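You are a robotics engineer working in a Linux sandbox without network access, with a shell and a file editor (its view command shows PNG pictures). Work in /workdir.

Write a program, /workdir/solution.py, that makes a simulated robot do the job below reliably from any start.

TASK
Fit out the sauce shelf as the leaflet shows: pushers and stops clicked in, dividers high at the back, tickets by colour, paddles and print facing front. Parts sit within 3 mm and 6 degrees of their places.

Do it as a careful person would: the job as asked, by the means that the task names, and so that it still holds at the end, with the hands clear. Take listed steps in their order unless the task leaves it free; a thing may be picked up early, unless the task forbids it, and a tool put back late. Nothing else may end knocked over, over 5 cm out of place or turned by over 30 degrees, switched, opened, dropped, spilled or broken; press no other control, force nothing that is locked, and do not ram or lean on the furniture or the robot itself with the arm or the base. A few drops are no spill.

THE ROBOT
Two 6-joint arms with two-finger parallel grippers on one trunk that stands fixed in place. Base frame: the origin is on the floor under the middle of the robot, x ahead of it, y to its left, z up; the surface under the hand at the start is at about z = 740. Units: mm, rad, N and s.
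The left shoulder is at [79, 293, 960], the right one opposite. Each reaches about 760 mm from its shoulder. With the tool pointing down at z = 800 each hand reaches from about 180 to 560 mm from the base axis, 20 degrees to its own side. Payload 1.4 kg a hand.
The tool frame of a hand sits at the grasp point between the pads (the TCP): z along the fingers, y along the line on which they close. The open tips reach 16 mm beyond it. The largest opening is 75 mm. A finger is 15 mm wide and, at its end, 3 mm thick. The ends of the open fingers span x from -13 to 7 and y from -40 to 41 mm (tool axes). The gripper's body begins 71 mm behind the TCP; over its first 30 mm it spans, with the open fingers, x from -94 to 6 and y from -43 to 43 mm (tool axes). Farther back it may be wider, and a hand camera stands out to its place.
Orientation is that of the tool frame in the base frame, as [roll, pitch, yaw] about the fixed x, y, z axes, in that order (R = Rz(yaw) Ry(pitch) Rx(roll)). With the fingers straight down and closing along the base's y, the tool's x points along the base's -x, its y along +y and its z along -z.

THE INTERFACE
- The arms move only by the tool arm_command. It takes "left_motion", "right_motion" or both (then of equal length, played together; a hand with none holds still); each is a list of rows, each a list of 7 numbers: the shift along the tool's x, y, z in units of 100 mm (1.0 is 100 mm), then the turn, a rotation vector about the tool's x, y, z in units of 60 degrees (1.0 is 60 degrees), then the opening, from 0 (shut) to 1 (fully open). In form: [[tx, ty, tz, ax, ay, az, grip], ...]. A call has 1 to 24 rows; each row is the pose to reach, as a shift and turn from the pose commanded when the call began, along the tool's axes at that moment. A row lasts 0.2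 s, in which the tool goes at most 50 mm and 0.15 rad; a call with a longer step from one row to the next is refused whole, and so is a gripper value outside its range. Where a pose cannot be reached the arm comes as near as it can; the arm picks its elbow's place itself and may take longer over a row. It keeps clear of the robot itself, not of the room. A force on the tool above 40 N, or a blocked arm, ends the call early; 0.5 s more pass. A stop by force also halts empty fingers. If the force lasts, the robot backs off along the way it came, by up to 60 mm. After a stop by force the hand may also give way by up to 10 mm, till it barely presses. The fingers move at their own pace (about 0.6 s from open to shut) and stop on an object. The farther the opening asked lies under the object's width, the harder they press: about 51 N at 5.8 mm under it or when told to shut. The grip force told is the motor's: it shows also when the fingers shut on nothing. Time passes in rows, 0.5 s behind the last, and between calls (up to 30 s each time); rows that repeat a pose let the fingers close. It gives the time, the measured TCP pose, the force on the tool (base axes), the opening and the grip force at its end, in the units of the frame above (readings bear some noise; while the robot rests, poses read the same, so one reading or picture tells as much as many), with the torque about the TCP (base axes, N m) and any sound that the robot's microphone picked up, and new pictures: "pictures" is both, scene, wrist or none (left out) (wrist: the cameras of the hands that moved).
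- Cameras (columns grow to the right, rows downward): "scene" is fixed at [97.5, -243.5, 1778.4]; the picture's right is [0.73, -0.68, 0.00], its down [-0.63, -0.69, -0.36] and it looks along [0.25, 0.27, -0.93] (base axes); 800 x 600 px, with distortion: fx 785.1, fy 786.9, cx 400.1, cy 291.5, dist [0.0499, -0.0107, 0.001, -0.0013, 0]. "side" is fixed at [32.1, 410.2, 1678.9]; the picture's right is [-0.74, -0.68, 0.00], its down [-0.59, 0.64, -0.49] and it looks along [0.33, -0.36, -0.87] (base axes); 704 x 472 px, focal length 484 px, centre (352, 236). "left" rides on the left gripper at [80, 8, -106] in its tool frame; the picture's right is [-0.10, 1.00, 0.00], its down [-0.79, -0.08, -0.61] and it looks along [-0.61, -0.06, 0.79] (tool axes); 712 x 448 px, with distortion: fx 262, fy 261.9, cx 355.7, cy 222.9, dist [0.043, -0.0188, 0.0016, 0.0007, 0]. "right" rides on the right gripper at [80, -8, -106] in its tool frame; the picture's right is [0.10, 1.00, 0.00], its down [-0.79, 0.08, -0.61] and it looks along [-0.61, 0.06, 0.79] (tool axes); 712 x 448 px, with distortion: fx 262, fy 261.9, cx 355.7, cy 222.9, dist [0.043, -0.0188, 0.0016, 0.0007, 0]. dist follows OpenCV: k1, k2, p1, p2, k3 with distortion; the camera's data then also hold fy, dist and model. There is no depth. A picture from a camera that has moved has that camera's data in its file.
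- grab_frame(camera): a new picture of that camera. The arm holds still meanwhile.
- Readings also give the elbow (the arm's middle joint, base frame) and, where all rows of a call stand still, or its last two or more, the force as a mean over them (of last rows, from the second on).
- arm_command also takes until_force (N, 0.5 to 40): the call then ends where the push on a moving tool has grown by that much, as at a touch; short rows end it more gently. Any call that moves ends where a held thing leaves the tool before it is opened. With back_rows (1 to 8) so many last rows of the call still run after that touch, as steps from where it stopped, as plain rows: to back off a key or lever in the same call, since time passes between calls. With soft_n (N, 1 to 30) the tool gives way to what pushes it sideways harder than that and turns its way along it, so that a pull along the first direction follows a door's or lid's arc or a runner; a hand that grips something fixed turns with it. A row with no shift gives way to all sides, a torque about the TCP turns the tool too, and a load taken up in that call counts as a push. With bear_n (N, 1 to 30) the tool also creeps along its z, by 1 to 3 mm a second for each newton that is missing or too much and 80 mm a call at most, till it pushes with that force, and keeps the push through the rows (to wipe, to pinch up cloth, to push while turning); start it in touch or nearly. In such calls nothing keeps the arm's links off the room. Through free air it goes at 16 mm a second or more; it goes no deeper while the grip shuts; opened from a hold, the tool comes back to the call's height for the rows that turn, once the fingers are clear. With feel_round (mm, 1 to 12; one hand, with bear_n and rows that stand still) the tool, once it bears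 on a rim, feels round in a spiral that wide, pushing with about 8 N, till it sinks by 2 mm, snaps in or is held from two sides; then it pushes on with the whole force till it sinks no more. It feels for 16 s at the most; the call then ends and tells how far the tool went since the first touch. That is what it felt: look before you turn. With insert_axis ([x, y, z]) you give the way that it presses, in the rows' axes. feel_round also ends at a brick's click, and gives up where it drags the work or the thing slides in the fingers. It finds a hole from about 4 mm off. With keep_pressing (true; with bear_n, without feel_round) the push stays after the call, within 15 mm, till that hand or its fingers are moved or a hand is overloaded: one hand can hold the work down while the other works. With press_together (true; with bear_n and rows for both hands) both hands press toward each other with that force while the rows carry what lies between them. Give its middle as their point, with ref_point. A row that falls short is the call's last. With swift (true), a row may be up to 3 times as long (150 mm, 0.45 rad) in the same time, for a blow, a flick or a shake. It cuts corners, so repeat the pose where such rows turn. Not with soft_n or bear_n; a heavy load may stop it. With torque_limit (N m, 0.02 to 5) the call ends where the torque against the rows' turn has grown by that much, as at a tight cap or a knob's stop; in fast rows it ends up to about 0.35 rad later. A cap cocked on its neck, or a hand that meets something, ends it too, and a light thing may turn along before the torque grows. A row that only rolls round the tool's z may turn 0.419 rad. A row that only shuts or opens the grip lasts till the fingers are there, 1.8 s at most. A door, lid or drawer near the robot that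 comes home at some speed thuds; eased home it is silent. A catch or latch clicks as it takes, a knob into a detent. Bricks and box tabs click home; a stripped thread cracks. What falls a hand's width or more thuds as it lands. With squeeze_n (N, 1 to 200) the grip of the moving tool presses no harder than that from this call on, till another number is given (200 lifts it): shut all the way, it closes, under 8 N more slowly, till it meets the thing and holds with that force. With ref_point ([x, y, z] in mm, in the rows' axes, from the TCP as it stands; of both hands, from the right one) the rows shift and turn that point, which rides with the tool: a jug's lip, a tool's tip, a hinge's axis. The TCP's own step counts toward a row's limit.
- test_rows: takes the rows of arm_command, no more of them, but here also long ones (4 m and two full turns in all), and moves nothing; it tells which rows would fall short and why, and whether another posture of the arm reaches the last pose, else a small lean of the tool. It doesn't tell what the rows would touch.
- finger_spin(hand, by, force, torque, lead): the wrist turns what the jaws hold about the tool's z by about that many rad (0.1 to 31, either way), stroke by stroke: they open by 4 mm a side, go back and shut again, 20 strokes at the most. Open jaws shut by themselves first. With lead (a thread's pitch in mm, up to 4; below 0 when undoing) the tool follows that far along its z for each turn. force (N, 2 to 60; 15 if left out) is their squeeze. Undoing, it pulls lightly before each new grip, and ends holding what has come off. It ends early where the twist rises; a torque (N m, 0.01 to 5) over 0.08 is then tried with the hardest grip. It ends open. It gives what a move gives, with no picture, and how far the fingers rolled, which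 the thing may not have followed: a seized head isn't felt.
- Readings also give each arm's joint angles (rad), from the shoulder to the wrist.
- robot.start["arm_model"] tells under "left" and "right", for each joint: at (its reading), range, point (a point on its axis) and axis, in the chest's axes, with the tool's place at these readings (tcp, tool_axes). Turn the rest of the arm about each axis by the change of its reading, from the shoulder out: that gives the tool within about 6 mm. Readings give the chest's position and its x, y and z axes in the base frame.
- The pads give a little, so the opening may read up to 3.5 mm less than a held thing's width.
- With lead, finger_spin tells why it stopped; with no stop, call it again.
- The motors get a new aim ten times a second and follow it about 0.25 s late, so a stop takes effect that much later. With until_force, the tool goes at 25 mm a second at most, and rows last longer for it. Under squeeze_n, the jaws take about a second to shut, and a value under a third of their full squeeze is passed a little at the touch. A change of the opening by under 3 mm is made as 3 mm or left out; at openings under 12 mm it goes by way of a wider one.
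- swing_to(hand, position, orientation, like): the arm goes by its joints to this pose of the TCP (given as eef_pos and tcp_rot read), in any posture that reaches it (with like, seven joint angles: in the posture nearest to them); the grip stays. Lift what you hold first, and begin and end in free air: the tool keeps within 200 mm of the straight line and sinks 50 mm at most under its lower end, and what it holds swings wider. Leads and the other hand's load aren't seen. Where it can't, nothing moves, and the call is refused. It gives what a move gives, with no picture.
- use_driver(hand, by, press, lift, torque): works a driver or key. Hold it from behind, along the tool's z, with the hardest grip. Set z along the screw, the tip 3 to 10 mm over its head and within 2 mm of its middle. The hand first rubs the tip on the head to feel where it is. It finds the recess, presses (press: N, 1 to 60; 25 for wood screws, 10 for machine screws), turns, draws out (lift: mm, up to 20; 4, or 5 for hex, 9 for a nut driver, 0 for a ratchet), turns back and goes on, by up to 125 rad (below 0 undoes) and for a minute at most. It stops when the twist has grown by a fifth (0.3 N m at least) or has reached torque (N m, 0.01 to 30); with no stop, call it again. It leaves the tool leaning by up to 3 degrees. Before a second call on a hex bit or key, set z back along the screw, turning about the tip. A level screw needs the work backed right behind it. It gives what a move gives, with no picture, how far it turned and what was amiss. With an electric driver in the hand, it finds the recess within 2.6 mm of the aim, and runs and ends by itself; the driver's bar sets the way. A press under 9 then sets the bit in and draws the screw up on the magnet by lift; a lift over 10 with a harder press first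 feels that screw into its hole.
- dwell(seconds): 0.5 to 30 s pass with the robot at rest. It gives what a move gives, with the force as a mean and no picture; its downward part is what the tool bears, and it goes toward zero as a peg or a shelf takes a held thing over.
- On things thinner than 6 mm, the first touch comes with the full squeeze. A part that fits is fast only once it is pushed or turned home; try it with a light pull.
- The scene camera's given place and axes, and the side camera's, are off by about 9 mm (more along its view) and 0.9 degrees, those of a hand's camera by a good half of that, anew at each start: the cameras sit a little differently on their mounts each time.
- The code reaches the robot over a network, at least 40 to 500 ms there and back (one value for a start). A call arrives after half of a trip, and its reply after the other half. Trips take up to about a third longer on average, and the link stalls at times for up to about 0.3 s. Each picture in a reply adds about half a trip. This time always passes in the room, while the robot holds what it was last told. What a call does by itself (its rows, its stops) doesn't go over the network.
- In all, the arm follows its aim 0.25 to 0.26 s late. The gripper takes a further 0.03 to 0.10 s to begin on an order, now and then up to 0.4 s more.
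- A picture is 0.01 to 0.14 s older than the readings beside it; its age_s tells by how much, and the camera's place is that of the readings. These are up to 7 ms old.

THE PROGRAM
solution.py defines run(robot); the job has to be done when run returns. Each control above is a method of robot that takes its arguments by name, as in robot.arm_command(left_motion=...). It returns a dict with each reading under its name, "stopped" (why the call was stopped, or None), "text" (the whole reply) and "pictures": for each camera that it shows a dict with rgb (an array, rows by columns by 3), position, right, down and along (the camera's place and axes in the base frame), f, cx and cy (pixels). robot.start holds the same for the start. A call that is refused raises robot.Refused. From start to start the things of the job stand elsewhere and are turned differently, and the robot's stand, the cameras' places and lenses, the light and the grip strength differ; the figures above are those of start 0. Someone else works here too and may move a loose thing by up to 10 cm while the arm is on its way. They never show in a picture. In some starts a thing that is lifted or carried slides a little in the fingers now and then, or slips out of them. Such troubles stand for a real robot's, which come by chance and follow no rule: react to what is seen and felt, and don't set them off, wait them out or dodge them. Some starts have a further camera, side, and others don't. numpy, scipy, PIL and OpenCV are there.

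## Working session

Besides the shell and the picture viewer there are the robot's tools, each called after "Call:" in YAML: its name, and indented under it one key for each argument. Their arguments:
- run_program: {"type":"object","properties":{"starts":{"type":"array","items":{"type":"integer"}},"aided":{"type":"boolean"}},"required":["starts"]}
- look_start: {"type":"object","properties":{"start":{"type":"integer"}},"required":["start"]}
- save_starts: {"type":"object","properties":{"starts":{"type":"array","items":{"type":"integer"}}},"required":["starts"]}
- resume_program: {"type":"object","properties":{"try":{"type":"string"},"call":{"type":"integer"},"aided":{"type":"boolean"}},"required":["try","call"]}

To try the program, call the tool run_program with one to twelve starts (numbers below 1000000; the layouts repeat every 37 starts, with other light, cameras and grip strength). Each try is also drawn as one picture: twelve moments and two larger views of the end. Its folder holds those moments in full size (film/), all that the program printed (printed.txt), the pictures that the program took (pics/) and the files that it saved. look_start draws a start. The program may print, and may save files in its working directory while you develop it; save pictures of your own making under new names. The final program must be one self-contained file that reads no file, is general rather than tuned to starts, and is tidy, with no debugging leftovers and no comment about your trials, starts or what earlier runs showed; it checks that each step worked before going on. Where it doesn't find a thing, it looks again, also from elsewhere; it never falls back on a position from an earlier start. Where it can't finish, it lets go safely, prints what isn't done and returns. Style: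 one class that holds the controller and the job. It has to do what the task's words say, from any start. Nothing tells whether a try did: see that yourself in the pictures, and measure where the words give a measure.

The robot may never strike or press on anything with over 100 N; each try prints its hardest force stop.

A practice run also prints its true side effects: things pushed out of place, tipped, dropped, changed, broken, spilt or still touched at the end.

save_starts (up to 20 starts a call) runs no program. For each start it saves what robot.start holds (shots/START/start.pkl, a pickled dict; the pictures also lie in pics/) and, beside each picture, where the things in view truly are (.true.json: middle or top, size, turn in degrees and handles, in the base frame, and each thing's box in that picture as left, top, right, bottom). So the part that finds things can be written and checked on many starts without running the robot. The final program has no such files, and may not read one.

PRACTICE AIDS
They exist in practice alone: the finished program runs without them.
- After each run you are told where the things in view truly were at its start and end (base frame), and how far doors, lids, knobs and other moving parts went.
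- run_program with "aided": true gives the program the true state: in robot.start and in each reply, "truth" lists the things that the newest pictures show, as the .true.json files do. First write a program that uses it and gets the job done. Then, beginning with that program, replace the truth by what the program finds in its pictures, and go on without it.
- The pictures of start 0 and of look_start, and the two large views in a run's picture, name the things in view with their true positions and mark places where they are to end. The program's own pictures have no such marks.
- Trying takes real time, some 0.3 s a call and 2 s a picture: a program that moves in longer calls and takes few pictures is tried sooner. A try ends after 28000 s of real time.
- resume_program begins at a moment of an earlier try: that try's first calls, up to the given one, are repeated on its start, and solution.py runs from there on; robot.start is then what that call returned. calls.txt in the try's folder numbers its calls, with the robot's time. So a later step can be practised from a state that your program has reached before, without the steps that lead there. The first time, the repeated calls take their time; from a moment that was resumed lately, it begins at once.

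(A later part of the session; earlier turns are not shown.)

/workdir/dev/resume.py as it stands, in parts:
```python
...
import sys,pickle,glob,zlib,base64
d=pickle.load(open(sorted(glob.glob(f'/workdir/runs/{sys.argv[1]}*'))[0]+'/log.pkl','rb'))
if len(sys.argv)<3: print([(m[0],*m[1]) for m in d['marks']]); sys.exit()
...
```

Call:
run_program:
  starts: [11108,11111,11112,11116,11118,11119,11120,11121,11122,11123,11124,11125]

```text
start 11108: the program ran to its end; ended at 804 s after 612 calls; force stops 0; side effects: none; picture: runs/069_start11108/film.png
truly, at the start (base frame, mm): lane divider middle [400.0, 131.0, 775.0], turned -90.0 degrees; lane divider middle [400.0, 173.0, 775.0], turned -90.0 degrees; lane divider middle [400.0, 215.0, 775.0], turned -90.0 degrees; lane divider middle [400.0, 257.0, 775.0], turned -90.0 degrees; marinara ticket middle [465.0, -433.0, 758.0], turned -90.0 degrees; pesto ticket middle [525.0, -433.0, 758.0], turned -90.0 degrees; alfredo ticket middle [405.0, -433.0, 758.0], turned -90.0 degrees; header sign middle [400.0, 303.0, 800.0], turned 0.0 degrees; pusher middle [242.0, -247.0, 769.0], turned -69.0 degrees; front stop middle [405.0, -337.0, 766.0], turned -90.0 degrees; pusher middle [271.0, -371.0, 769.0], turned -101.0 degrees; front stop middle [465.0, -337.0, 766.0], turned -90.0 degrees; pusher middle [347.0, -456.0, 769.0], turned -76.0 degrees; front stop middle [525.0, -337.0, 766.0], turned -90.0 degrees; sealed dip cup middle [285.0, 448.0, 760.0], turned -90.0 degrees; frozen spinach stromboli middle [425.0, 448.0, 756.0], turned -93.0 degrees
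truly, at the end (base frame, mm): lane divider middle [448.0, -221.0, 785.0], turned -90.0 degrees; lane divider middle [448.0, -133.0, 785.0], turned -90.0 degrees; lane divider middle [447.0, -44.0, 785.0], turned -90.0 degrees; lane divider middle [448.0, 43.0, 785.0], turned -90.0 degrees; marinara ticket middle [341.0, -2.0, 768.0], turned -90.0 degrees; pesto ticket middle [342.0, -89.0, 768.0], turned -90.0 degrees; alfredo ticket middle [342.0, -177.0, 768.0], turned -90.0 degrees; header sign middle [549.0, -89.0, 810.0], turned -90.0 degrees; pusher middle [494.0, -177.0, 783.0], turned -90.0 degrees; front stop middle [369.0, -1.0, 776.0], turned -90.0 degrees; pusher middle [493.0, -89.0, 783.0], turned -90.0 degrees; front stop middle [369.0, -89.0, 776.0], turned -90.0 degrees; pusher middle [493.0, -1.0, 783.0], turned -90.0 degrees; front stop middle [369.0, -177.0, 776.0], turned -90.0 degrees; sealed dip cup middle [285.0, 448.0, 760.0], turned -90.0 degrees; brown pizza box left front ear middle [254.0, 598.0, 741.0], turned to 0.0 degrees (shut 90.0, open 0.0)
truly, parts that move: brown pizza box left front ear turns from 90 (shut) to 0 (open) degrees: 0 at the start, 0 to 0 on the way, 0 at the end

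start 11111: the program ran to its end; ended at 1000 s after 725 calls; force stops 0; side effects: none; picture: runs/069_start11111/film.png
truly, at the start (base frame, mm): lane divider middle [550.0, 131.0, 775.0], turned -90.0 degrees; lane divider middle [550.0, 173.0, 775.0], turned -90.0 degrees; lane divider middle [550.0, 215.0, 775.0], turned -90.0 degrees; lane divider middle [550.0, 257.0, 775.0], turned -90.0 degrees; marinara ticket middle [615.0, -433.0, 758.0], turned -90.0 degrees; pesto ticket middle [675.0, -433.0, 758.0], turned -90.0 degrees; alfredo ticket middle [555.0, -433.0, 758.0], turned -90.0 degrees; header sign middle [550.0, 303.0, 800.0], turned 0.0 degrees; pusher middle [474.0, -315.0, 769.0], turned -75.0 degrees; front stop middle [555.0, -337.0, 766.0], turned -90.0 degrees; pusher middle [418.0, -397.0, 769.0], turned -123.0 degrees; front stop middle [615.0, -337.0, 766.0], turned -90.0 degrees; pusher middle [476.0, -479.0, 769.0], turned -85.0 degrees; front stop middle [675.0, -337.0, 766.0], turned -90.0 degrees; sealed dip cup middle [435.0, 448.0, 760.0], turned -90.0 degrees; brown pizza box left front ear middle [404.0, 598.0, 741.0], turned to 0.0 degrees (shut 90.0, open 0.0)
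truly, at the end (base frame, mm): lane divider middle [544.0, -224.0, 785.0], turned -91.0 degrees; lane divider middle [546.0, -135.0, 785.0], turned -91.0 degrees; lane divider middle [547.0, -48.0, 785.0], turned -91.0 degrees; lane divider middle [549.0, 40.0, 785.0], turned -91.0 degrees; marinara ticket middle [442.0, -3.0, 768.0], turned -91.0 degrees; pesto ticket middle [440.0, -90.0, 768.0], turned -91.0 degrees; alfredo ticket middle [439.0, -178.0, 768.0], turned -91.0 degrees; header sign middle [647.0, -93.0, 810.0], turned -91.0 degrees; pusher middle [594.0, -5.0, 783.0], turned -91.0 degrees; front stop middle [469.0, -3.0, 776.0], turned -91.0 degrees; pusher middle [592.0, -93.0, 783.0], turned -91.0 degrees; front stop middle [468.0, -91.0, 776.0], turned -91.0 degrees; pusher middle [591.0, -181.0, 783.0], turned -91.0 degrees; front stop middle [467.0, -179.0, 776.0], turned -91.0 degrees; sealed dip cup middle [435.0, 448.0, 760.0], turned -90.0 degrees; brown pizza box left front ear middle [404.0, 598.0, 741.0], turned to 0.0 degrees (shut 90.0, open 0.0)
truly, parts that move: brown pizza box left front ear turns from 90 (shut) to 0 (open) degrees: 0 at the start, 0 to 0 on the way, 0 at the end

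start 11112: the program ran to its end; ended at 1095 s after 795 calls; force stops 0; side effects: none; picture: runs/069_start11112/film.png
truly, at the start (base frame, mm): lane divider middle [550.0, 231.0, 775.0], turned -90.0 degrees; lane divider middle [550.0, 273.0, 775.0], turned -90.0 degrees; lane divider middle [550.0, 315.0, 775.0], turned -90.0 degrees; lane divider middle [550.0, 357.0, 775.0], turned -90.0 degrees; marinara ticket middle [615.0, -333.0, 758.0], turned -90.0 degrees; pesto ticket middle [675.0, -333.0, 758.0], turned -90.0 degrees; alfredo ticket middle [555.0, -333.0, 758.0], turned -90.0 degrees; header sign middle [550.0, 403.0, 800.0], turned 0.0 degrees; pusher middle [408.0, -203.0, 769.0], turned -89.0 degrees; front stop middle [555.0, -237.0, 766.0], turned -90.0 degrees; pusher middle [461.0, -287.0, 759.0], turned 44.0 degrees; front stop middle [615.0, -237.0, 766.0], turned -90.0 degrees; pusher middle [413.0, -380.0, 769.0], turned -95.0 degrees; front stop middle [675.0, -237.0, 766.0], turned -90.0 degrees; sealed dip cup middle [435.0, 548.0, 760.0], turned -90.0 degrees; brown pizza box left front ear middle [404.0, 698.0, 741.0], turned to 0.0 degrees (shut 90.0, open 0.0)
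truly, at the end (base frame, mm): lane divider middle [554.0, -121.0, 785.0], turned -89.0 degrees; lane divider middle [552.0, -33.0, 785.0], turned -89.0 degrees; lane divider middle [550.0, 54.0, 785.0], turned -88.0 degrees; lane divider middle [548.0, 143.0, 785.0], turned -88.0 degrees; marinara ticket middle [443.0, 96.0, 768.0], turned -89.0 degrees; pesto ticket middle [445.0, 9.0, 768.0], turned -89.0 degrees; alfredo ticket middle [447.0, -79.0, 768.0], turned -89.0 degrees; header sign middle [652.0, 12.0, 810.0], turned -89.0 degrees; pusher middle [595.0, 100.0, 783.0], turned -88.0 degrees; front stop middle [470.0, 97.0, 776.0], turned -89.0 degrees; pusher middle [599.0, -76.0, 783.0], turned -89.0 degrees; front stop middle [472.0, 9.0, 776.0], turned -89.0 degrees; pusher middle [597.0, 12.0, 783.0], turned -89.0 degrees; front stop middle [474.0, -79.0, 776.0], turned -89.0 degrees; sealed dip cup middle [435.0, 548.0, 760.0], turned -90.0 degrees; brown pizza box left front ear middle [404.0, 698.0, 741.0], turned to 0.0 degrees (shut 90.0, open 0.0)
truly, parts that move: brown pizza box left front ear turns from 90 (shut) to 0 (open) degrees: 0 at the start, 0 to 0 on the way, 0 at the end
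Mishap: the pusher isn't where it was

start 11116: the program ran to its end; ended at 1018 s after 758 calls; force stops 0; side effects: none; picture: runs/069_start11116/film.png
truly, at the start (base frame, mm): lane divider middle [550.0, 181.0, 775.0], turned -90.0 degrees; lane divider middle [550.0, 223.0, 775.0], turned -90.0 degrees; lane divider middle [550.0, 265.0, 775.0], turned -90.0 degrees; lane divider middle [550.0, 307.0, 775.0], turned -90.0 degrees; marinara ticket middle [615.0, -383.0, 758.0], turned -90.0 degrees; pesto ticket middle [675.0, -383.0, 758.0], turned -90.0 degrees; alfredo ticket middle [555.0, -383.0, 758.0], turned -90.0 degrees; header sign middle [550.0, 353.0, 800.0], turned 0.0 degrees; pusher middle [496.0, -258.0, 769.0], turned -86.0 degrees; front stop middle [555.0, -287.0, 766.0], turned -90.0 degrees; pusher middle [396.0, -279.0, 769.0], turned -84.0 degrees; front stop middle [615.0, -287.0, 766.0], turned -90.0 degrees; pusher middle [453.0, -382.0, 759.0], turned 28.0 degrees; front stop middle [675.0, -287.0, 766.0], turned -90.0 degrees; sealed dip cup middle [435.0, 498.0, 760.0], turned -90.0 degrees; brown pizza box left front ear middle [404.0, 648.0, 741.0], turned to 0.0 degrees (shut 90.0, open 0.0)
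truly, at the end (base frame, mm): lane divider middle [552.0, -173.0, 785.0], turned -90.0 degrees; lane divider middle [552.0, -85.0, 785.0], turned -90.0 degrees; lane divider middle [551.0, 2.0, 785.0], turned -90.0 degrees; lane divider middle [551.0, 90.0, 785.0], turned -90.0 degrees; marinara ticket middle [445.0, 46.0, 768.0], turned -90.0 degrees; pesto ticket middle [446.0, -42.0, 768.0], turned -90.0 degrees; alfredo ticket middle [446.0, -129.0, 768.0], turned -90.0 degrees; header sign middle [653.0, -41.0, 810.0], turned -90.0 degrees; pusher middle [597.0, 47.0, 783.0], turned -90.0 degrees; front stop middle [473.0, 46.0, 776.0], turned -90.0 degrees; pusher middle [598.0, -41.0, 783.0], turned -90.0 degrees; front stop middle [473.0, -42.0, 776.0], turned -90.0 degrees; pusher middle [598.0, -129.0, 783.0], turned -90.0 degrees; front stop middle [473.0, -130.0, 776.0], turned -90.0 degrees; sealed dip cup middle [435.0, 498.0, 760.0], turned -90.0 degrees; brown pizza box left front ear middle [404.0, 648.0, 741.0], turned to 0.0 degrees (shut 90.0, open 0.0)
truly, parts that move: brown pizza box left front ear turns from 90 (shut) to 0 (open) degrees: 0 at the start, 0 to 0 on the way, 0 at the end

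start 11118: the program ran to its end; ended at 1526 s after 980 calls; force stops 1, the hardest at 40 N; side effects: none; picture: runs/069_start11118/film.png
truly, at the start (base frame, mm): lane divider middle [400.0, 281.0, 775.0], turned -90.0 degrees; lane divider middle [400.0, 323.0, 775.0], turned -90.0 degrees; lane divider middle [400.0, 365.0, 775.0], turned -90.0 degrees; lane divider middle [400.0, 407.0, 775.0], turned -90.0 degrees; marinara ticket middle [465.0, -283.0, 758.0], turned -90.0 degrees; pesto ticket middle [525.0, -283.0, 758.0], turned -90.0 degrees; alfredo ticket middle [405.0, -283.0, 758.0], turned -90.0 degrees; header sign middle [400.0, 453.0, 800.0], turned 0.0 degrees; pusher middle [326.0, -165.0, 759.0], turned -51.0 degrees; front stop middle [405.0, -187.0, 766.0], turned -90.0 degrees; pusher middle [252.0, -257.0, 759.0], turned 84.0 degrees; front stop middle [465.0, -187.0, 766.0], turned -90.0 degrees; pusher middle [337.0, -335.0, 769.0], turned -59.0 degrees; front stop middle [525.0, -187.0, 766.0], turned -90.0 degrees; sauce shelf middle [410.0, 60.0, 752.0], turned -90.0 degrees; punch carrier middle [445.0, -685.0, 751.0], turned -90.0 degrees
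truly, at the end (base frame, mm): lane divider middle [442.0, -71.0, 785.0], turned -90.0 degrees; lane divider middle [442.0, 16.0, 785.0], turned -90.0 degrees; lane divider middle [442.0, 104.0, 785.0], turned -90.0 degrees; lane divider middle [443.0, 192.0, 785.0], turned -90.0 degrees; marinara ticket middle [336.0, 149.0, 768.0], turned -90.0 degrees; pesto ticket middle [336.0, 60.0, 768.0], turned -90.0 degrees; alfredo ticket middle [336.0, -28.0, 768.0], turned -90.0 degrees; header sign middle [543.0, 60.0, 810.0], turned -90.0 degrees; pusher middle [488.0, -28.0, 783.0], turned -90.0 degrees; front stop middle [363.0, 60.0, 776.0], turned -90.0 degrees; pusher middle [488.0, 60.0, 783.0], turned -90.0 degrees; front stop middle [363.0, 148.0, 776.0], turned -90.0 degrees; pusher middle [488.0, 148.0, 783.0], turned -90.0 degrees; front stop middle [363.0, -28.0, 776.0], turned -90.0 degrees; sealed dip cup middle [285.0, 598.0, 760.0], turned -90.0 degrees; frozen spinach stromboli middle [425.0, 598.0, 756.0], turned -93.0 degrees
Mishap: the right arm stopped short (stopped in row 2 (right hand): the held thing left the tool; the commanded pose is now the measured one)
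Mishap: the right arm stopped short (stopped in row 3 (right hand): the force on the tool passed its limit at 40 N (the readings are from after the stop); the commanded pose is now the measured one)
Mishap: the ticket doesn't go in
Mishap: the ticket doesn't go in

start 11119: the program ran to its end; ended at 1076 s after 683 calls; force stops 0; side effects: none; picture: runs/069_start11119/film.png
truly, at the start (base frame, mm): lane divider middle [500.0, 281.0, 775.0], turned -90.0 degrees; lane divider middle [500.0, 323.0, 775.0], turned -90.0 degrees; lane divider middle [500.0, 365.0, 775.0], turned -90.0 degrees; lane divider middle [500.0, 407.0, 775.0], turned -90.0 degrees; marinara ticket middle [565.0, -283.0, 758.0], turned -90.0 degrees; pesto ticket middle [625.0, -283.0, 758.0], turned -90.0 degrees; alfredo ticket middle [505.0, -283.0, 758.0], turned -90.0 degrees; header sign middle [500.0, 453.0, 800.0], turned 0.0 degrees; pusher middle [372.0, -153.0, 769.0], turned -94.0 degrees; front stop middle [505.0, -187.0, 766.0], turned -90.0 degrees; pusher middle [405.0, -225.0, 769.0], turned -82.0 degrees; front stop middle [565.0, -187.0, 766.0], turned -90.0 degrees; pusher middle [362.0, -301.0, 759.0], turned 176.0 degrees; front stop middle [625.0, -187.0, 766.0], turned -90.0 degrees; sauce shelf middle [510.0, 60.0, 752.0], turned -90.0 degrees; punch carrier middle [545.0, -685.0, 751.0], turned -90.0 degrees
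truly, at the end (base frame, mm): lane divider middle [506.0, -72.0, 785.0], turned -88.0 degrees; lane divider middle [504.0, 16.0, 785.0], turned -88.0 degrees; lane divider middle [501.0, 103.0, 785.0], turned -88.0 degrees; lane divider middle [499.0, 191.0, 785.0], turned -88.0 degrees; marinara ticket middle [394.0, 144.0, 768.0], turned -88.0 degrees; pesto ticket middle [397.0, 56.0, 768.0], turned -88.0 degrees; alfredo ticket middle [399.0, -32.0, 768.0], turned -88.0 degrees; header sign middle [604.0, 63.0, 810.0], turned -88.0 degrees; pusher middle [546.0, 149.0, 783.0], turned -88.0 degrees; front stop middle [422.0, 145.0, 776.0], turned -88.0 degrees; pusher middle [549.0, 61.0, 783.0], turned -89.0 degrees; front stop middle [424.0, 57.0, 776.0], turned -88.0 degrees; pusher middle [551.0, -27.0, 783.0], turned -88.0 degrees; front stop middle [427.0, -31.0, 776.0], turned -89.0 degrees; sealed dip cup middle [385.0, 598.0, 760.0], turned -90.0 degrees; frozen spinach stromboli middle [525.0, 598.0, 756.0], turned -93.0 degrees
truly, parts that move: brown pizza box left front ear turns from 90 (shut) to 0 (open) degrees: 0 at the start, 0 to 0 on the way, 0 at the end

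start 11120: the program ran to its end; ended at 903 s after 627 calls; force stops 0; side effects: none; picture: runs/069_start11120/film.png
truly, at the start (base frame, mm): lane divider middle [450.0, 281.0, 775.0], turned -90.0 degrees; lane divider middle [450.0, 323.0, 775.0], turned -90.0 degrees; lane divider middle [450.0, 365.0, 775.0], turned -90.0 degrees; lane divider middle [450.0, 407.0, 775.0], turned -90.0 degrees; marinara ticket middle [515.0, -283.0, 758.0], turned -90.0 degrees; pesto ticket middle [575.0, -283.0, 758.0], turned -90.0 degrees; alfredo ticket middle [455.0, -283.0, 758.0], turned -90.0 degrees; header sign middle [450.0, 453.0, 800.0], turned 0.0 degrees; pusher middle [302.0, -104.0, 769.0], turned -74.0 degrees; front stop middle [455.0, -187.0, 766.0], turned -90.0 degrees; pusher middle [384.0, -169.0, 769.0], turned -74.0 degrees; front stop middle [515.0, -187.0, 766.0], turned -90.0 degrees; pusher middle [349.0, -301.0, 759.0], turned 128.0 degrees; front stop middle [575.0, -187.0, 766.0], turned -90.0 degrees; sealed dip cup middle [335.0, 598.0, 760.0], turned -90.0 degrees; frozen spinach stromboli middle [475.0, 598.0, 756.0], turned -93.0 degrees
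truly, at the end (base frame, mm): lane divider middle [459.0, -72.0, 785.0], turned -90.0 degrees; lane divider middle [459.0, 16.0, 785.0], turned -90.0 degrees; lane divider middle [460.0, 105.0, 785.0], turned -90.0 degrees; lane divider middle [459.0, 192.0, 785.0], turned -90.0 degrees; marinara ticket middle [354.0, 149.0, 768.0], turned -90.0 degrees; pesto ticket middle [353.0, 61.0, 768.0], turned -90.0 degrees; alfredo ticket middle [353.0, -28.0, 768.0], turned -90.0 degrees; header sign middle [561.0, 61.0, 810.0], turned -90.0 degrees; pusher middle [505.0, 148.0, 783.0], turned -90.0 degrees; front stop middle [381.0, 148.0, 776.0], turned -90.0 degrees; pusher middle [505.0, 60.0, 783.0], turned -90.0 degrees; front stop middle [380.0, 60.0, 776.0], turned -90.0 degrees; pusher middle [505.0, -28.0, 783.0], turned -90.0 degrees; front stop middle [380.0, -28.0, 776.0], turned -90.0 degrees; sealed dip cup middle [335.0, 598.0, 760.0], turned -90.0 degrees; frozen spinach stromboli middle [475.0, 598.0, 756.0], turned -93.0 degrees

start 11121: the program ran to its end; ended at 1207 s after 726 calls; force stops 0; side effects: none; picture: runs/069_start11121/film.png
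truly, at the start (base frame, mm): lane divider middle [500.0, 281.0, 775.0], turned -90.0 degrees; lane divider middle [500.0, 323.0, 775.0], turned -90.0 degrees; lane divider middle [500.0, 365.0, 775.0], turned -90.0 degrees; lane divider middle [500.0, 407.0, 775.0], turned -90.0 degrees; marinara ticket middle [565.0, -283.0, 758.0], turned -90.0 degrees; pesto ticket middle [625.0, -283.0, 758.0], turned -90.0 degrees; alfredo ticket middle [505.0, -283.0, 758.0], turned -90.0 degrees; header sign middle [500.0, 453.0, 800.0], turned 0.0 degrees; pusher middle [361.0, -161.0, 759.0], turned 112.0 degrees; front stop middle [505.0, -187.0, 766.0], turned -90.0 degrees; pusher middle [387.0, -253.0, 769.0], turned -89.0 degrees; front stop middle [565.0, -187.0, 766.0], turned -90.0 degrees; pusher middle [420.0, -346.0, 769.0], turned -85.0 degrees; front stop middle [625.0, -187.0, 766.0], turned -90.0 degrees; sealed dip cup middle [385.0, 598.0, 760.0], turned -90.0 degrees; frozen spinach stromboli middle [525.0, 598.0, 756.0], turned -93.0 degrees
truly, at the end (base frame, mm): lane divider middle [509.0, -73.0, 785.0], turned -88.0 degrees; lane divider middle [506.0, 15.0, 785.0], turned -88.0 degrees; lane divider middle [503.0, 103.0, 785.0], turned -88.0 degrees; lane divider middle [499.0, 190.0, 785.0], turned -88.0 degrees; marinara ticket middle [395.0, 143.0, 768.0], turned -88.0 degrees; pesto ticket middle [398.0, 55.0, 768.0], turned -88.0 degrees; alfredo ticket middle [401.0, -33.0, 768.0], turned -88.0 degrees; header sign middle [605.0, 63.0, 810.0], turned -88.0 degrees; pusher middle [553.0, -27.0, 783.0], turned -88.0 degrees; front stop middle [422.0, 144.0, 776.0], turned -88.0 degrees; pusher middle [547.0, 148.0, 783.0], turned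 -88.0 degrees; front stop middle [426.0, 56.0, 776.0], turned -88.0 degrees; pusher middle [550.0, 61.0, 783.0], turned -88.0 degrees; front stop middle [429.0, -32.0, 776.0], turned -88.0 degrees; sealed dip cup middle [385.0, 598.0, 760.0], turned -90.0 degrees; brown pizza box left front ear middle [354.0, 748.0, 741.0], turned to 0.0 degrees (shut 90.0, open 0.0)
truly, parts that move: brown pizza box left front ear turns from 90 (shut) to 0 (open) degrees: 0 at the start, 0 to 0 on the way, 0 at the end
Mishap: the left arm stopped short (stopped in row 5 (left hand): the held thing left the tool; the commanded pose is now the measured one)

start 11122: the program ran to its end; ended at 1270 s after 730 calls; force stops 0; side effects: none; picture: runs/069_start11122/film.png
truly, at the start (base frame, mm): lane divider middle [450.0, 181.0, 775.0], turned -90.0 degrees; lane divider middle [450.0, 223.0, 775.0], turned -90.0 degrees; lane divider middle [450.0, 265.0, 775.0], turned -90.0 degrees; lane divider middle [450.0, 307.0, 775.0], turned -90.0 degrees; marinara ticket middle [515.0, -383.0, 758.0], turned -90.0 degrees; pesto ticket middle [575.0, -383.0, 758.0], turned -90.0 degrees; alfredo ticket middle [455.0, -383.0, 758.0], turned -90.0 degrees; header sign middle [450.0, 353.0, 800.0], turned 0.0 degrees; pusher middle [294.0, -253.0, 769.0], turned -65.0 degrees; front stop middle [455.0, -287.0, 766.0], turned -90.0 degrees; pusher middle [390.0, -316.0, 769.0], turned -90.0 degrees; front stop middle [515.0, -287.0, 766.0], turned -90.0 degrees; pusher middle [290.0, -429.0, 769.0], turned -105.0 degrees; front stop middle [575.0, -287.0, 766.0], turned -90.0 degrees; sealed dip cup middle [335.0, 498.0, 760.0], turned -90.0 degrees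; frozen spinach stromboli middle [475.0, 498.0, 756.0], turned -93.0 degrees
truly, at the end (base frame, mm): lane divider middle [459.0, -172.0, 785.0], turned -90.0 degrees; lane divider middle [460.0, -84.0, 785.0], turned -90.0 degrees; lane divider middle [459.0, 4.0, 785.0], turned -90.0 degrees; lane divider middle [460.0, 92.0, 785.0], turned -90.0 degrees; marinara ticket middle [353.0, 47.0, 768.0], turned -90.0 degrees; pesto ticket middle [353.0, -41.0, 768.0], turned -90.0 degrees; alfredo ticket middle [354.0, -129.0, 768.0], turned -90.0 degrees; header sign middle [560.0, -40.0, 810.0], turned -90.0 degrees; pusher middle [505.0, -128.0, 783.0], turned -90.0 degrees; front stop middle [381.0, 48.0, 776.0], turned -90.0 degrees; pusher middle [505.0, 48.0, 783.0], turned -90.0 degrees; front stop middle [381.0, -40.0, 776.0], turned -90.0 degrees; pusher middle [505.0, -40.0, 783.0], turned -90.0 degrees; front stop middle [381.0, -128.0, 776.0], turned -90.0 degrees; sealed dip cup middle [335.0, 498.0, 760.0], turned -90.0 degrees; brown pizza box left front ear middle [304.0, 648.0, 741.0], turned to 0.0 degrees (shut 90.0, open 0.0)
truly, parts that move: brown pizza box left front ear turns from 90 (shut) to 0 (open) degrees: 0 at the start, 0 to 0 on the way, 0 at the end
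Mishap: the pusher doesn't go in
Mishap: the pusher doesn't go in
Mishap: the pusher isn't where it was

start 11123: the program ran to its end; ended at 907 s after 550 calls; force stops 0; side effects: none; picture: runs/069_start11123/film.png
truly, at the start (base frame, mm): lane divider middle [450.0, 181.0, 775.0], turned -90.0 degrees; lane divider middle [450.0, 223.0, 775.0], turned -90.0 degrees; lane divider middle [450.0, 265.0, 775.0], turned -90.0 degrees; lane divider middle [450.0, 307.0, 775.0], turned -90.0 degrees; marinara ticket middle [515.0, -383.0, 758.0], turned -90.0 degrees; pesto ticket middle [575.0, -383.0, 758.0], turned -90.0 degrees; alfredo ticket middle [455.0, -383.0, 758.0], turned -90.0 degrees; header sign middle [450.0, 353.0, 800.0], turned 0.0 degrees; pusher middle [297.0, -216.0, 769.0], turned -74.0 degrees; front stop middle [455.0, -287.0, 766.0], turned -90.0 degrees; pusher middle [346.0, -294.0, 769.0], turned -68.0 degrees; front stop middle [515.0, -287.0, 766.0], turned -90.0 degrees; pusher middle [374.0, -419.0, 769.0], turned -124.0 degrees; front stop middle [575.0, -287.0, 766.0], turned -90.0 degrees; sealed dip cup middle [335.0, 498.0, 760.0], turned -90.0 degrees; frozen spinach stromboli middle [475.0, 498.0, 756.0], turned -93.0 degrees
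truly, at the end (base frame, mm): lane divider middle [445.0, -172.0, 785.0], turned -91.0 degrees; lane divider middle [445.0, -83.0, 785.0], turned -90.0 degrees; lane divider middle [446.0, 5.0, 785.0], turned -90.0 degrees; lane divider middle [446.0, 93.0, 785.0], turned -90.0 degrees; marinara ticket middle [340.0, 49.0, 768.0], turned -90.0 degrees; pesto ticket middle [339.0, -39.0, 768.0], turned -90.0 degrees; alfredo ticket middle [339.0, -128.0, 768.0], turned -90.0 degrees; header sign middle [547.0, -40.0, 810.0], turned -90.0 degrees; pusher middle [491.0, -40.0, 783.0], turned -90.0 degrees; front stop middle [367.0, 49.0, 776.0], turned -91.0 degrees; pusher middle [492.0, 48.0, 783.0], turned -91.0 degrees; front stop middle [367.0, -39.0, 776.0], turned -91.0 degrees; pusher middle [491.0, -128.0, 783.0], turned -90.0 degrees; front stop middle [366.0, -127.0, 776.0], turned -90.0 degrees; sealed dip cup middle [335.0, 498.0, 760.0], turned -90.0 degrees; brown pizza box left front ear middle [304.0, 648.0, 741.0], turned to 0.0 degrees (shut 90.0, open 0.0)
truly, parts that move: brown pizza box left front ear turns from 90 (shut) to 0 (open) degrees: 0 at the start, 0 to 0 on the way, 0 at the end

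start 11124: the program ran to its end; ended at 839 s after 593 calls; force stops 0; side effects: none; picture: runs/069_start11124/film.png
truly, at the start (base frame, mm): lane divider middle [450.0, 281.0, 775.0], turned -90.0 degrees; lane divider middle [450.0, 323.0, 775.0], turned -90.0 degrees; lane divider middle [450.0, 365.0, 775.0], turned -90.0 degrees; lane divider middle [450.0, 407.0, 775.0], turned -90.0 degrees; marinara ticket middle [515.0, -283.0, 758.0], turned -90.0 degrees; pesto ticket middle [575.0, -283.0, 758.0], turned -90.0 degrees; alfredo ticket middle [455.0, -283.0, 758.0], turned -90.0 degrees; header sign middle [450.0, 453.0, 800.0], turned 0.0 degrees; pusher middle [376.0, -150.0, 769.0], turned -116.0 degrees; front stop middle [455.0, -187.0, 766.0], turned -90.0 degrees; pusher middle [306.0, -149.0, 769.0], turned -81.0 degrees; front stop middle [515.0, -187.0, 766.0], turned -90.0 degrees; pusher middle [365.0, -306.0, 759.0], turned -103.0 degrees; front stop middle [575.0, -187.0, 766.0], turned -90.0 degrees; sauce shelf middle [460.0, 60.0, 752.0], turned -90.0 degrees; punch carrier middle [495.0, -685.0, 751.0], turned -90.0 degrees
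truly, at the end (base frame, mm): lane divider middle [460.0, -72.0, 785.0], turned -90.0 degrees; lane divider middle [459.0, 16.0, 785.0], turned -90.0 degrees; lane divider middle [459.0, 104.0, 785.0], turned -90.0 degrees; lane divider middle [459.0, 192.0, 785.0], turned -90.0 degrees; marinara ticket middle [354.0, 148.0, 768.0], turned -90.0 degrees; pesto ticket middle [353.0, 60.0, 768.0], turned -90.0 degrees; alfredo ticket middle [353.0, -29.0, 768.0], turned -90.0 degrees; header sign middle [561.0, 60.0, 810.0], turned -90.0 degrees; pusher middle [505.0, 60.0, 783.0], turned -89.0 degrees; front stop middle [381.0, 148.0, 776.0], turned -90.0 degrees; pusher middle [505.0, 148.0, 783.0], turned -90.0 degrees; front stop middle [381.0, 60.0, 776.0], turned -90.0 degrees; pusher middle [505.0, -28.0, 783.0], turned -90.0 degrees; front stop middle [381.0, -28.0, 776.0], turned -90.0 degrees; sealed dip cup middle [335.0, 598.0, 760.0], turned -90.0 degrees; frozen spinach stromboli middle [475.0, 598.0, 756.0], turned -93.0 degrees

start 11125: the program ran to its end; ended at 1005 s after 671 calls; force stops 0; side effects: none; picture: runs/069_start11125/film.png
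truly, at the start (base frame, mm): lane divider middle [450.0, 131.0, 775.0], turned -90.0 degrees; lane divider middle [450.0, 173.0, 775.0], turned -90.0 degrees; lane divider middle [450.0, 215.0, 775.0], turned -90.0 degrees; lane divider middle [450.0, 257.0, 775.0], turned -90.0 degrees; marinara ticket middle [515.0, -433.0, 758.0], turned -90.0 degrees; pesto ticket middle [575.0, -433.0, 758.0], turned -90.0 degrees; alfredo ticket middle [455.0, -433.0, 758.0], turned -90.0 degrees; header sign middle [450.0, 303.0, 800.0], turned 0.0 degrees; pusher middle [352.0, -310.0, 759.0], turned -70.0 degrees; front stop middle [455.0, -337.0, 766.0], turned -90.0 degrees; pusher middle [316.0, -397.0, 769.0], turned -87.0 degrees; front stop middle [515.0, -337.0, 766.0], turned -90.0 degrees; pusher middle [315.0, -482.0, 759.0], turned 171.0 degrees; front stop middle [575.0, -337.0, 766.0], turned -90.0 degrees; sealed dip cup middle [335.0, 448.0, 760.0], turned -90.0 degrees; frozen spinach stromboli middle [475.0, 448.0, 756.0], turned -93.0 degrees
truly, at the end (base frame, mm): lane divider middle [459.0, -223.0, 785.0], turned -90.0 degrees; lane divider middle [460.0, -134.0, 785.0], turned -90.0 degrees; lane divider middle [459.0, -46.0, 785.0], turned -90.0 degrees; lane divider middle [460.0, 42.0, 785.0], turned -90.0 degrees; marinara ticket middle [353.0, -2.0, 768.0], turned -90.0 degrees; pesto ticket middle [353.0, -90.0, 768.0], turned -90.0 degrees; alfredo ticket middle [353.0, -178.0, 768.0], turned -90.0 degrees; header sign middle [561.0, -90.0, 810.0], turned -90.0 degrees; pusher middle [505.0, -178.0, 783.0], turned -90.0 degrees; front stop middle [381.0, -2.0, 776.0], turned -90.0 degrees; pusher middle [505.0, -2.0, 783.0], turned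 -90.0 degrees; front stop middle [380.0, -90.0, 776.0], turned -90.0 degrees; pusher middle [505.0, -90.0, 783.0], turned -90.0 degrees; front stop middle [380.0, -178.0, 776.0], turned -90.0 degrees; sealed dip cup middle [335.0, 448.0, 760.0], turned -90.0 degrees; brown pizza box left front ear middle [304.0, 598.0, 741.0], turned to 0.0 degrees (shut 90.0, open 0.0)
truly, parts that move: brown pizza box left front ear turns from 90 (shut) to 0 (open) degrees: 0 at the start, 0 to 0 on the way, 0 at the end
Mishap: a header doesn't sit right
```

View /workdir/runs/069_start11118/film.png

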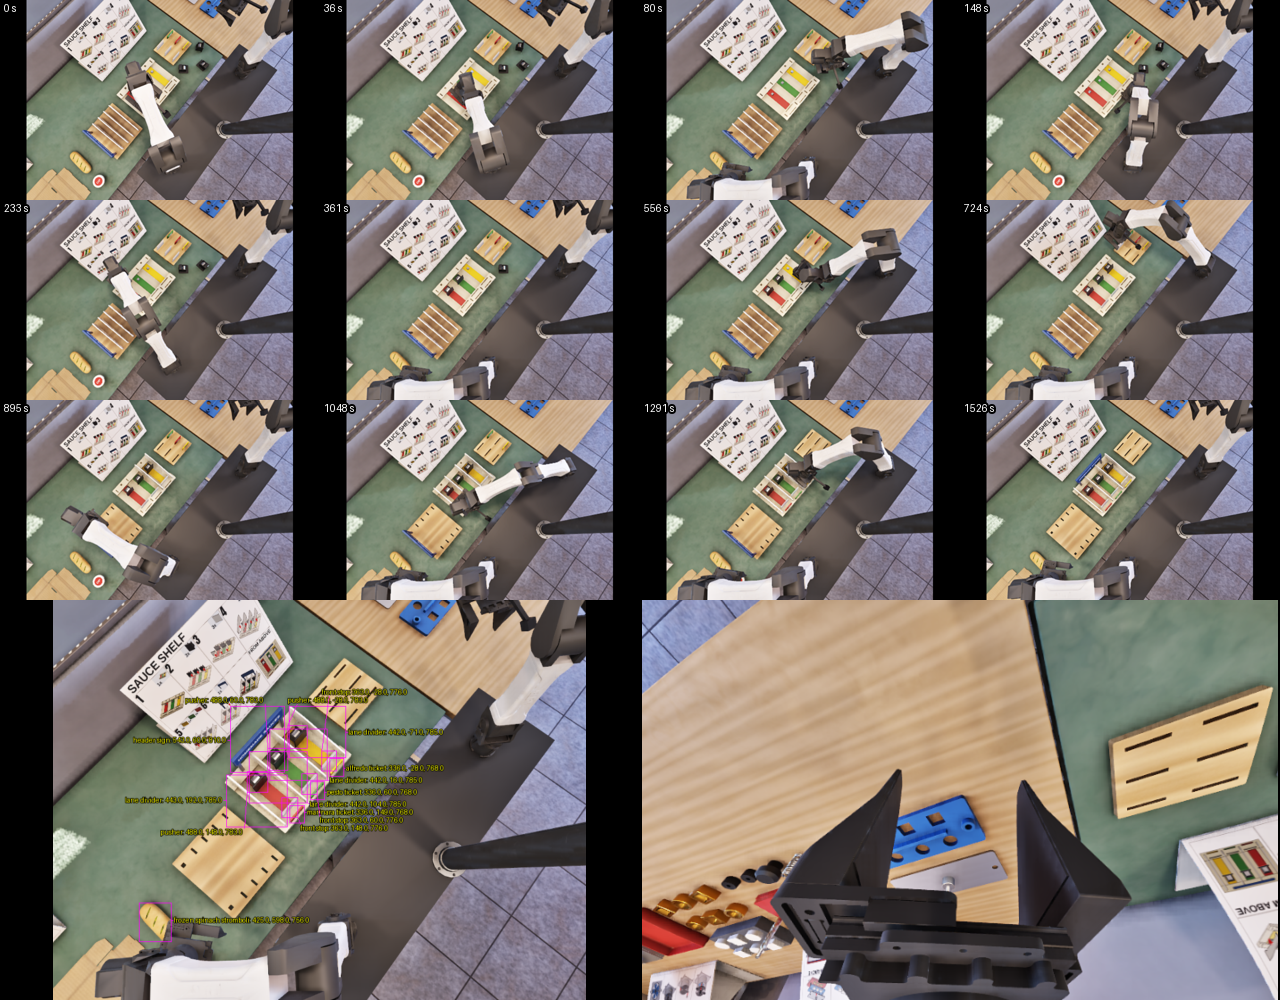

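```bash
cd /workdir; ls runs/069_start11118 runs/069_start11118/film; ls runs/069_start11118/pics | wc -l; head -5 runs/069_start11118/calls.txt; for s in 11118 11121 11122 11125 11112; do echo == $s; grep -n -i "stop\|thud\|left the" runs/069_start$s/calls.txt | cut -c1-220 | head; done
```

```text
runs/069_start11118:
calls.txt
film
film.png
pics
printed.txt
solution.py

runs/069_start11118/film:
00_0s.png
01_36s.png
02_80s.png
03_148s.png
04_233s.png
05_361s.png
06_556s.png
07_724s.png
08_895s.png
09_1048s.png
10_1291s.png
11_1526s.png
322
1 4.0 s arm_command
2 5.3 s dwell
3 5.6 s grab_frame
4 8.2 s dwell
5 8.5 s grab_frame
== 11118
== 11121
== 11122
== 11125
== 11112
```

```bash
cd /workdir && for s in 11118 11121 11122 11125 11112; do echo == $s; grep -n "swing_to" runs/069_start$s/calls.txt; done; ls runs/069_start11118/pics | head -8; cat dev/show.py
```

```text
== 11118
251:251 454.4 s swing_to
252:252 455.4 s swing_to
636:636 1027.1 s swing_to
== 11121
365:365 628.3 s swing_to
== 11122
== 11125
== 11112
000_left.json
000_left.png
000_right.json
000_right.png
000_scene.json
000_scene.png
000_side.json
000_side.png
import sys; sys.path[:0]=['/workdir/tmp','/workdir/dev']
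from sol import *
np.set_printoptions(precision=2,suppress=True,linewidth=200)
def overlay(view,items,s=2,crop=None,label=''):
    """items: (T camera-frame, rim, good)"""
    im=cv2.resize(view.image[:,:,::-1],None,fx=s,fy=s,interpolation=cv2.INTER_CUBIC).clip(0,255).astype(np.uint8); U=[]
    for T,rim,good in items:
        uv=project(view,carry(T,rim.points)); U.append(uv)
        for k,u in enumerate((uv+.5)*s-.5): cv2.circle(im,(int(u[0]*8),int(u[1]*8)),7,(255,255,0) if good is None else (0,255,0) if good[k] else (255,0,255),-1,cv2.LINE_AA,3)
    if crop:
        c=(U[0].min(0)+U[0].max(0))/2*s; im=cv2.getRectSubPix(im,crop,(int(c[0])+.5,int(c[1])+.5))
    if view.camera.name in('left','right'): im=im[::-1,::-1].copy()
    cv2.putText(im,label,(3,14),0,.5,(0,0,0),3); cv2.putText(im,label,(3,14),0,.5,(0,255,255),1)
    return im
def sheet(ims,cols,name='/workdir/tmp/a.png'):
    h=max(i.shape[0] for i in ims); w=max(i.shape[1] for i in ims)
    ims=[np.pad(i,((0,h-i.shape[0]),(0,w-i.shape[1]),(0,0))) for i in ims]; ims+= [ims[0]*0]*(-len(ims)%cols)
    cv2.imwrite(name,np.vstack([np.hstack(ims[i:i+cols]) for i in range(0,len(ims),cols)]))
def pusher_T(t):
    T=pose(yaw=t['yaw']+90,pitch=-90 if t['tilt'] else 0); return pose(*t['centre'])@T@pose(2.5,0,-29)
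def deg(v): return np.r_[v[:3],np.degrees(v[3:])]
import pickle,glob,zlib,os
class Run:
    def __init__(s,name):
        s.dir=(sorted(glob.glob(f'/workdir/tmp/keep/{name}*'))+sorted(glob.glob(f'/workdir/runs/{name}*')))[0]; d=pickle.load(open(s.dir+'/log.pkl','rb')); s.start=d['start']; s.log=d['log']; s.marks=d['marks']
        s.snaps={e[1]:e for e in s.log if e[0]=='snap'}
        files=[f for f in sorted(glob.glob(s.dir+'/pics/*.png'),key=lambda f:int(os.path.basename(f).split('_')[0])) if not os.path.basename(f).startswith('000')]
        s.files=dict(zip(s.snaps,files[-len(s.snaps):]))
    def fitter(s,b):
        F=ShelfFitter(Record(start=s.start)); forms=[f.shape for f in F.frames]; F.__dict__.update(pickle.loads(b))
        for f,x in zip(F.frames,forms): f.shape=x; f.whole=None
        F.record(F.steps[0], F.steps[0].fitted)
        for a in F.arms: a.hand.shape=hand_shape(F.reading[a.side+'_finger_gap'],a.sense)
        F.label=lambda t:t.name; F.notes=[]; F.note=lambda *a:F.notes.append(a); return F
    def at(s,n):
        e=s.snaps[n]; F=s.fitter(zlib.decompress(e[4])); cam=[f for f in F.frames if f.name==e[2]][0]
        return F,F.view_of(cam,dict(e[3],rgb=cv2.imread(s.files[n])[:,:,::-1]))
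    def show(s,n,scale=1,crop=None,first=None):
        F,v=s.at(n); fits=[e for e in s.log if e[0]=='fit' and e[1]==n]; fits=list({e[2]:e for e in fits}.values())
        if first: fits.sort(key=lambda e:not e[2].startswith(first))
        return overlay(v,[(e[3],Record(points=e[4]),e[5]) for e in fits],scale,crop if fits else None,'%d '%n+' '.join('%s:%.2f'%(e[2],e[5].mean()) for e in fits))
if __name__=='__main__':
    R=Run(sys.argv[1]); mode=sys.argv[2]; ns=[min(R.snaps,key=lambda n:abs(n-int(a))) for a in sys.argv[3:]]
    if mode=='full': sheet([R.show(n) for n in ns],2)
    elif mode=='big': sheet([R.show(n,2) for n in ns],1)
    else: sheet([R.show(n,2.5,(470,400),mode) for n in ns],3)
```

```bash
cd /workdir && cat > dev/raw.py <<'E'
"""raw.py RUN CALL0 CALL1 [step] -> tmp/a.png: the raw pictures taken between two calls"""
import sys,glob,os,cv2,numpy as np
d=sorted(glob.glob(f'/workdir/runs/{sys.argv[1]}*'))[0]
calls=[l.split() for l in open(d+'/calls.txt')]
g=[(int(c[0]),float(c[1])) for c in calls if c[-1]=='grab_frame']
files=[f for f in sorted(glob.glob(d+'/pics/*.png'),key=lambda f:int(os.path.basename(f).split('_')[0])) if not os.path.basename(f).startswith('000')]
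print(len(g),len(files))
sel=[(c,f) for c,f in zip(g,files) if int(sys.argv[2])<=c[0]<=int(sys.argv[3])][::int(sys.argv[4]) if sys.argv[4:] else 1]
ims=[]
for c,f in sel:
    im=cv2.imread(f)
    if 'left' in f or 'right' in f: im=im[::-1,::-1]
    im=cv2.resize(im,(534,336)); t='%d %.0fs %s'%(c[0],c[1],os.path.basename(f))
    cv2.putText(im,t,(3,14),0,.5,(0,0,0),3); cv2.putText(im,t,(3,14),0,.5,(0,255,255),1); ims.append(im)
ims+=[ims[0]*0]*(-len(ims)%3)
cv2.imwrite('/workdir/tmp/a.png',np.vstack([np.hstack(ims[i:i+3]) for i in range(0,len(ims),3)]))
E
python dev/raw.py 069_start11118 228 285; sed -n 236,256p runs/069_start11118/calls.txt
```

```text
157 157
236 437.0 s arm_command
237 437.9 s arm_command
238 439.2 s dwell
239 439.5 s grab_frame
240 441.3 s arm_command
241 442.9 s arm_command
242 443.8 s arm_command
243 445.1 s dwell
244 445.4 s grab_frame
245 447.0 s arm_command
246 448.6 s arm_command
247 449.8 s arm_command
248 451.1 s dwell
249 451.4 s grab_frame
250 453.4 s arm_command
251 454.4 s swing_to
252 455.4 s swing_to
253 456.8 s arm_command
254 458.2 s arm_command
255 459.4 s arm_command
256 460.8 s arm_command
```

View /workdir/tmp/a.png

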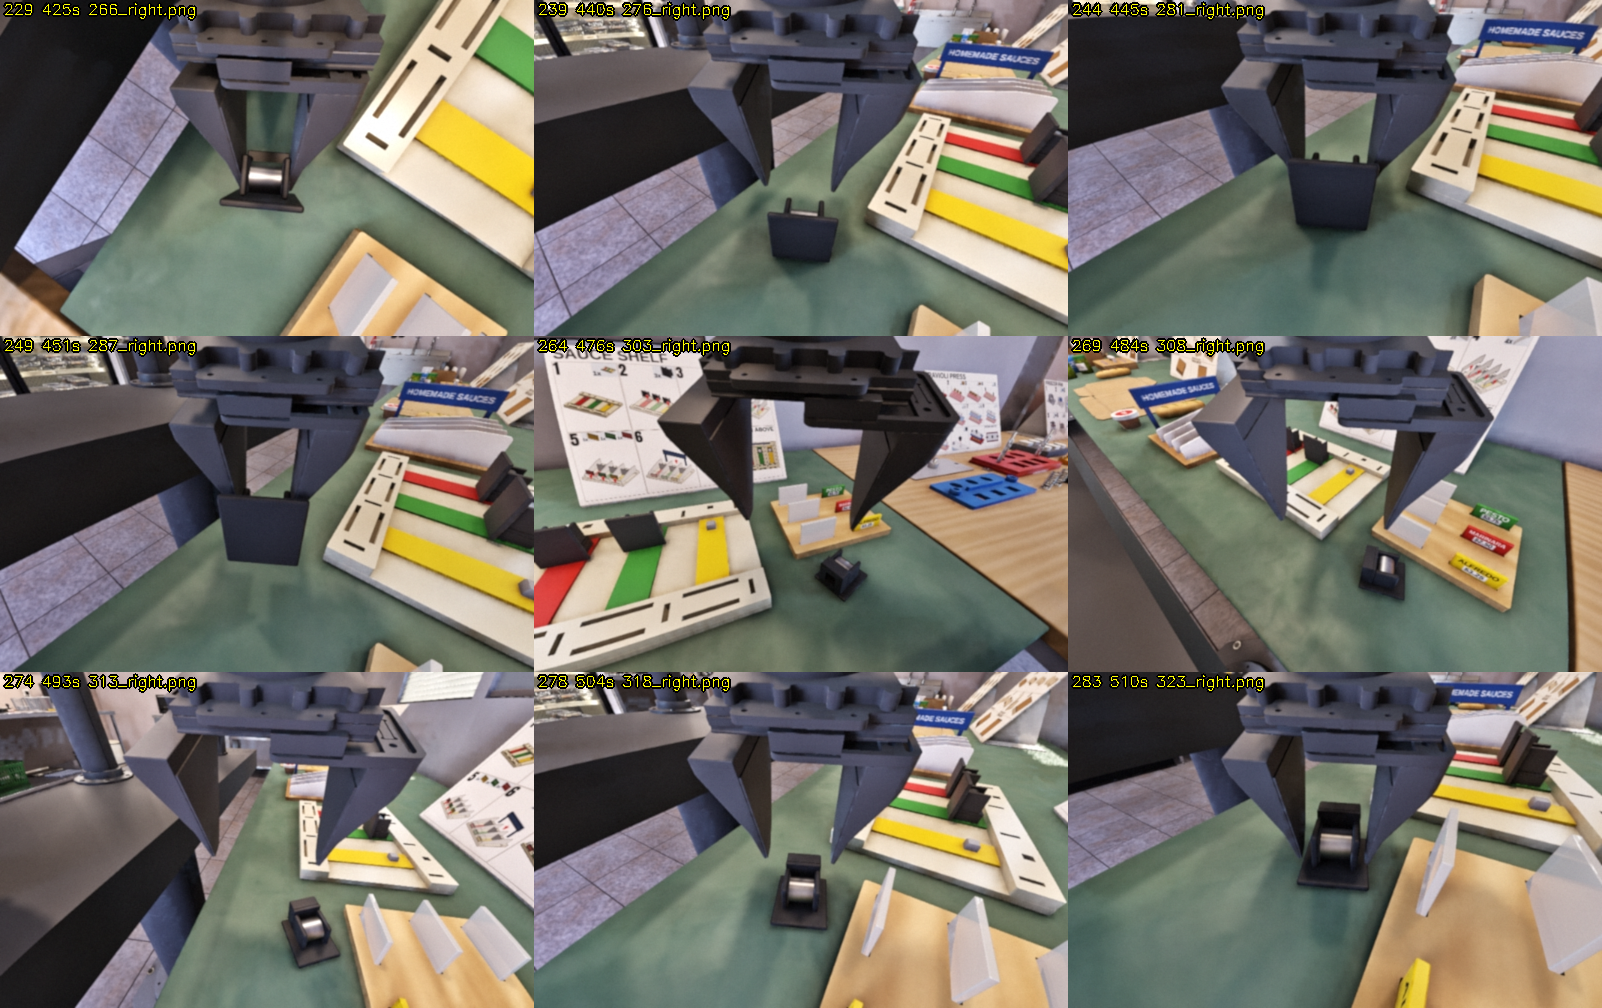

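```bash
cd /workdir && python dev/raw.py 069_start11118 615 690; sed -n 618,660p runs/069_start11118/calls.txt | tr '\n' ';'
```

```text
157 157
618 1002.5 s grab_frame;619 1003.8 s arm_command;620 1004.8 s arm_command;621 1005.7 s arm_command;622 1007.1 s arm_command;623 1008.8 s arm_command;624 1009.9 s arm_command;625 1011.2 s dwell;626 1011.5 s grab_frame;627 1013.1 s arm_command;628 1016.7 s arm_command;629 1018.1 s arm_command;630 1019.4 s dwell;631 1019.6 s grab_frame;632 1021.6 s arm_command;633 1023.0 s arm_command;634 1024.9 s arm_command;635 1026.1 s arm_command;636 1027.1 s swing_to;637 1028.5 s arm_command;638 1029.7 s arm_command;639 1030.9 s arm_command;640 1032.3 s arm_command;641 1034.8 s arm_command;642 1035.9 s arm_command;643 1036.9 s arm_command;644 1038.3 s arm_command;645 1039.5 s dwell;646 1039.9 s grab_frame;647 1041.9 s arm_command;648 1042.9 s arm_command;649 1043.8 s arm_command;650 1044.9 s arm_command;651 1046.1 s arm_command;652 1047.9 s arm_command;653 1049.8 s arm_command;654 1051.6 s arm_command;655 1052.8 s dwell;656 1053.1 s grab_frame;657 1054.8 s arm_command;658 1056.4 s arm_command;659 1058.2 s arm_command;660 1059.5 s dwell;
```

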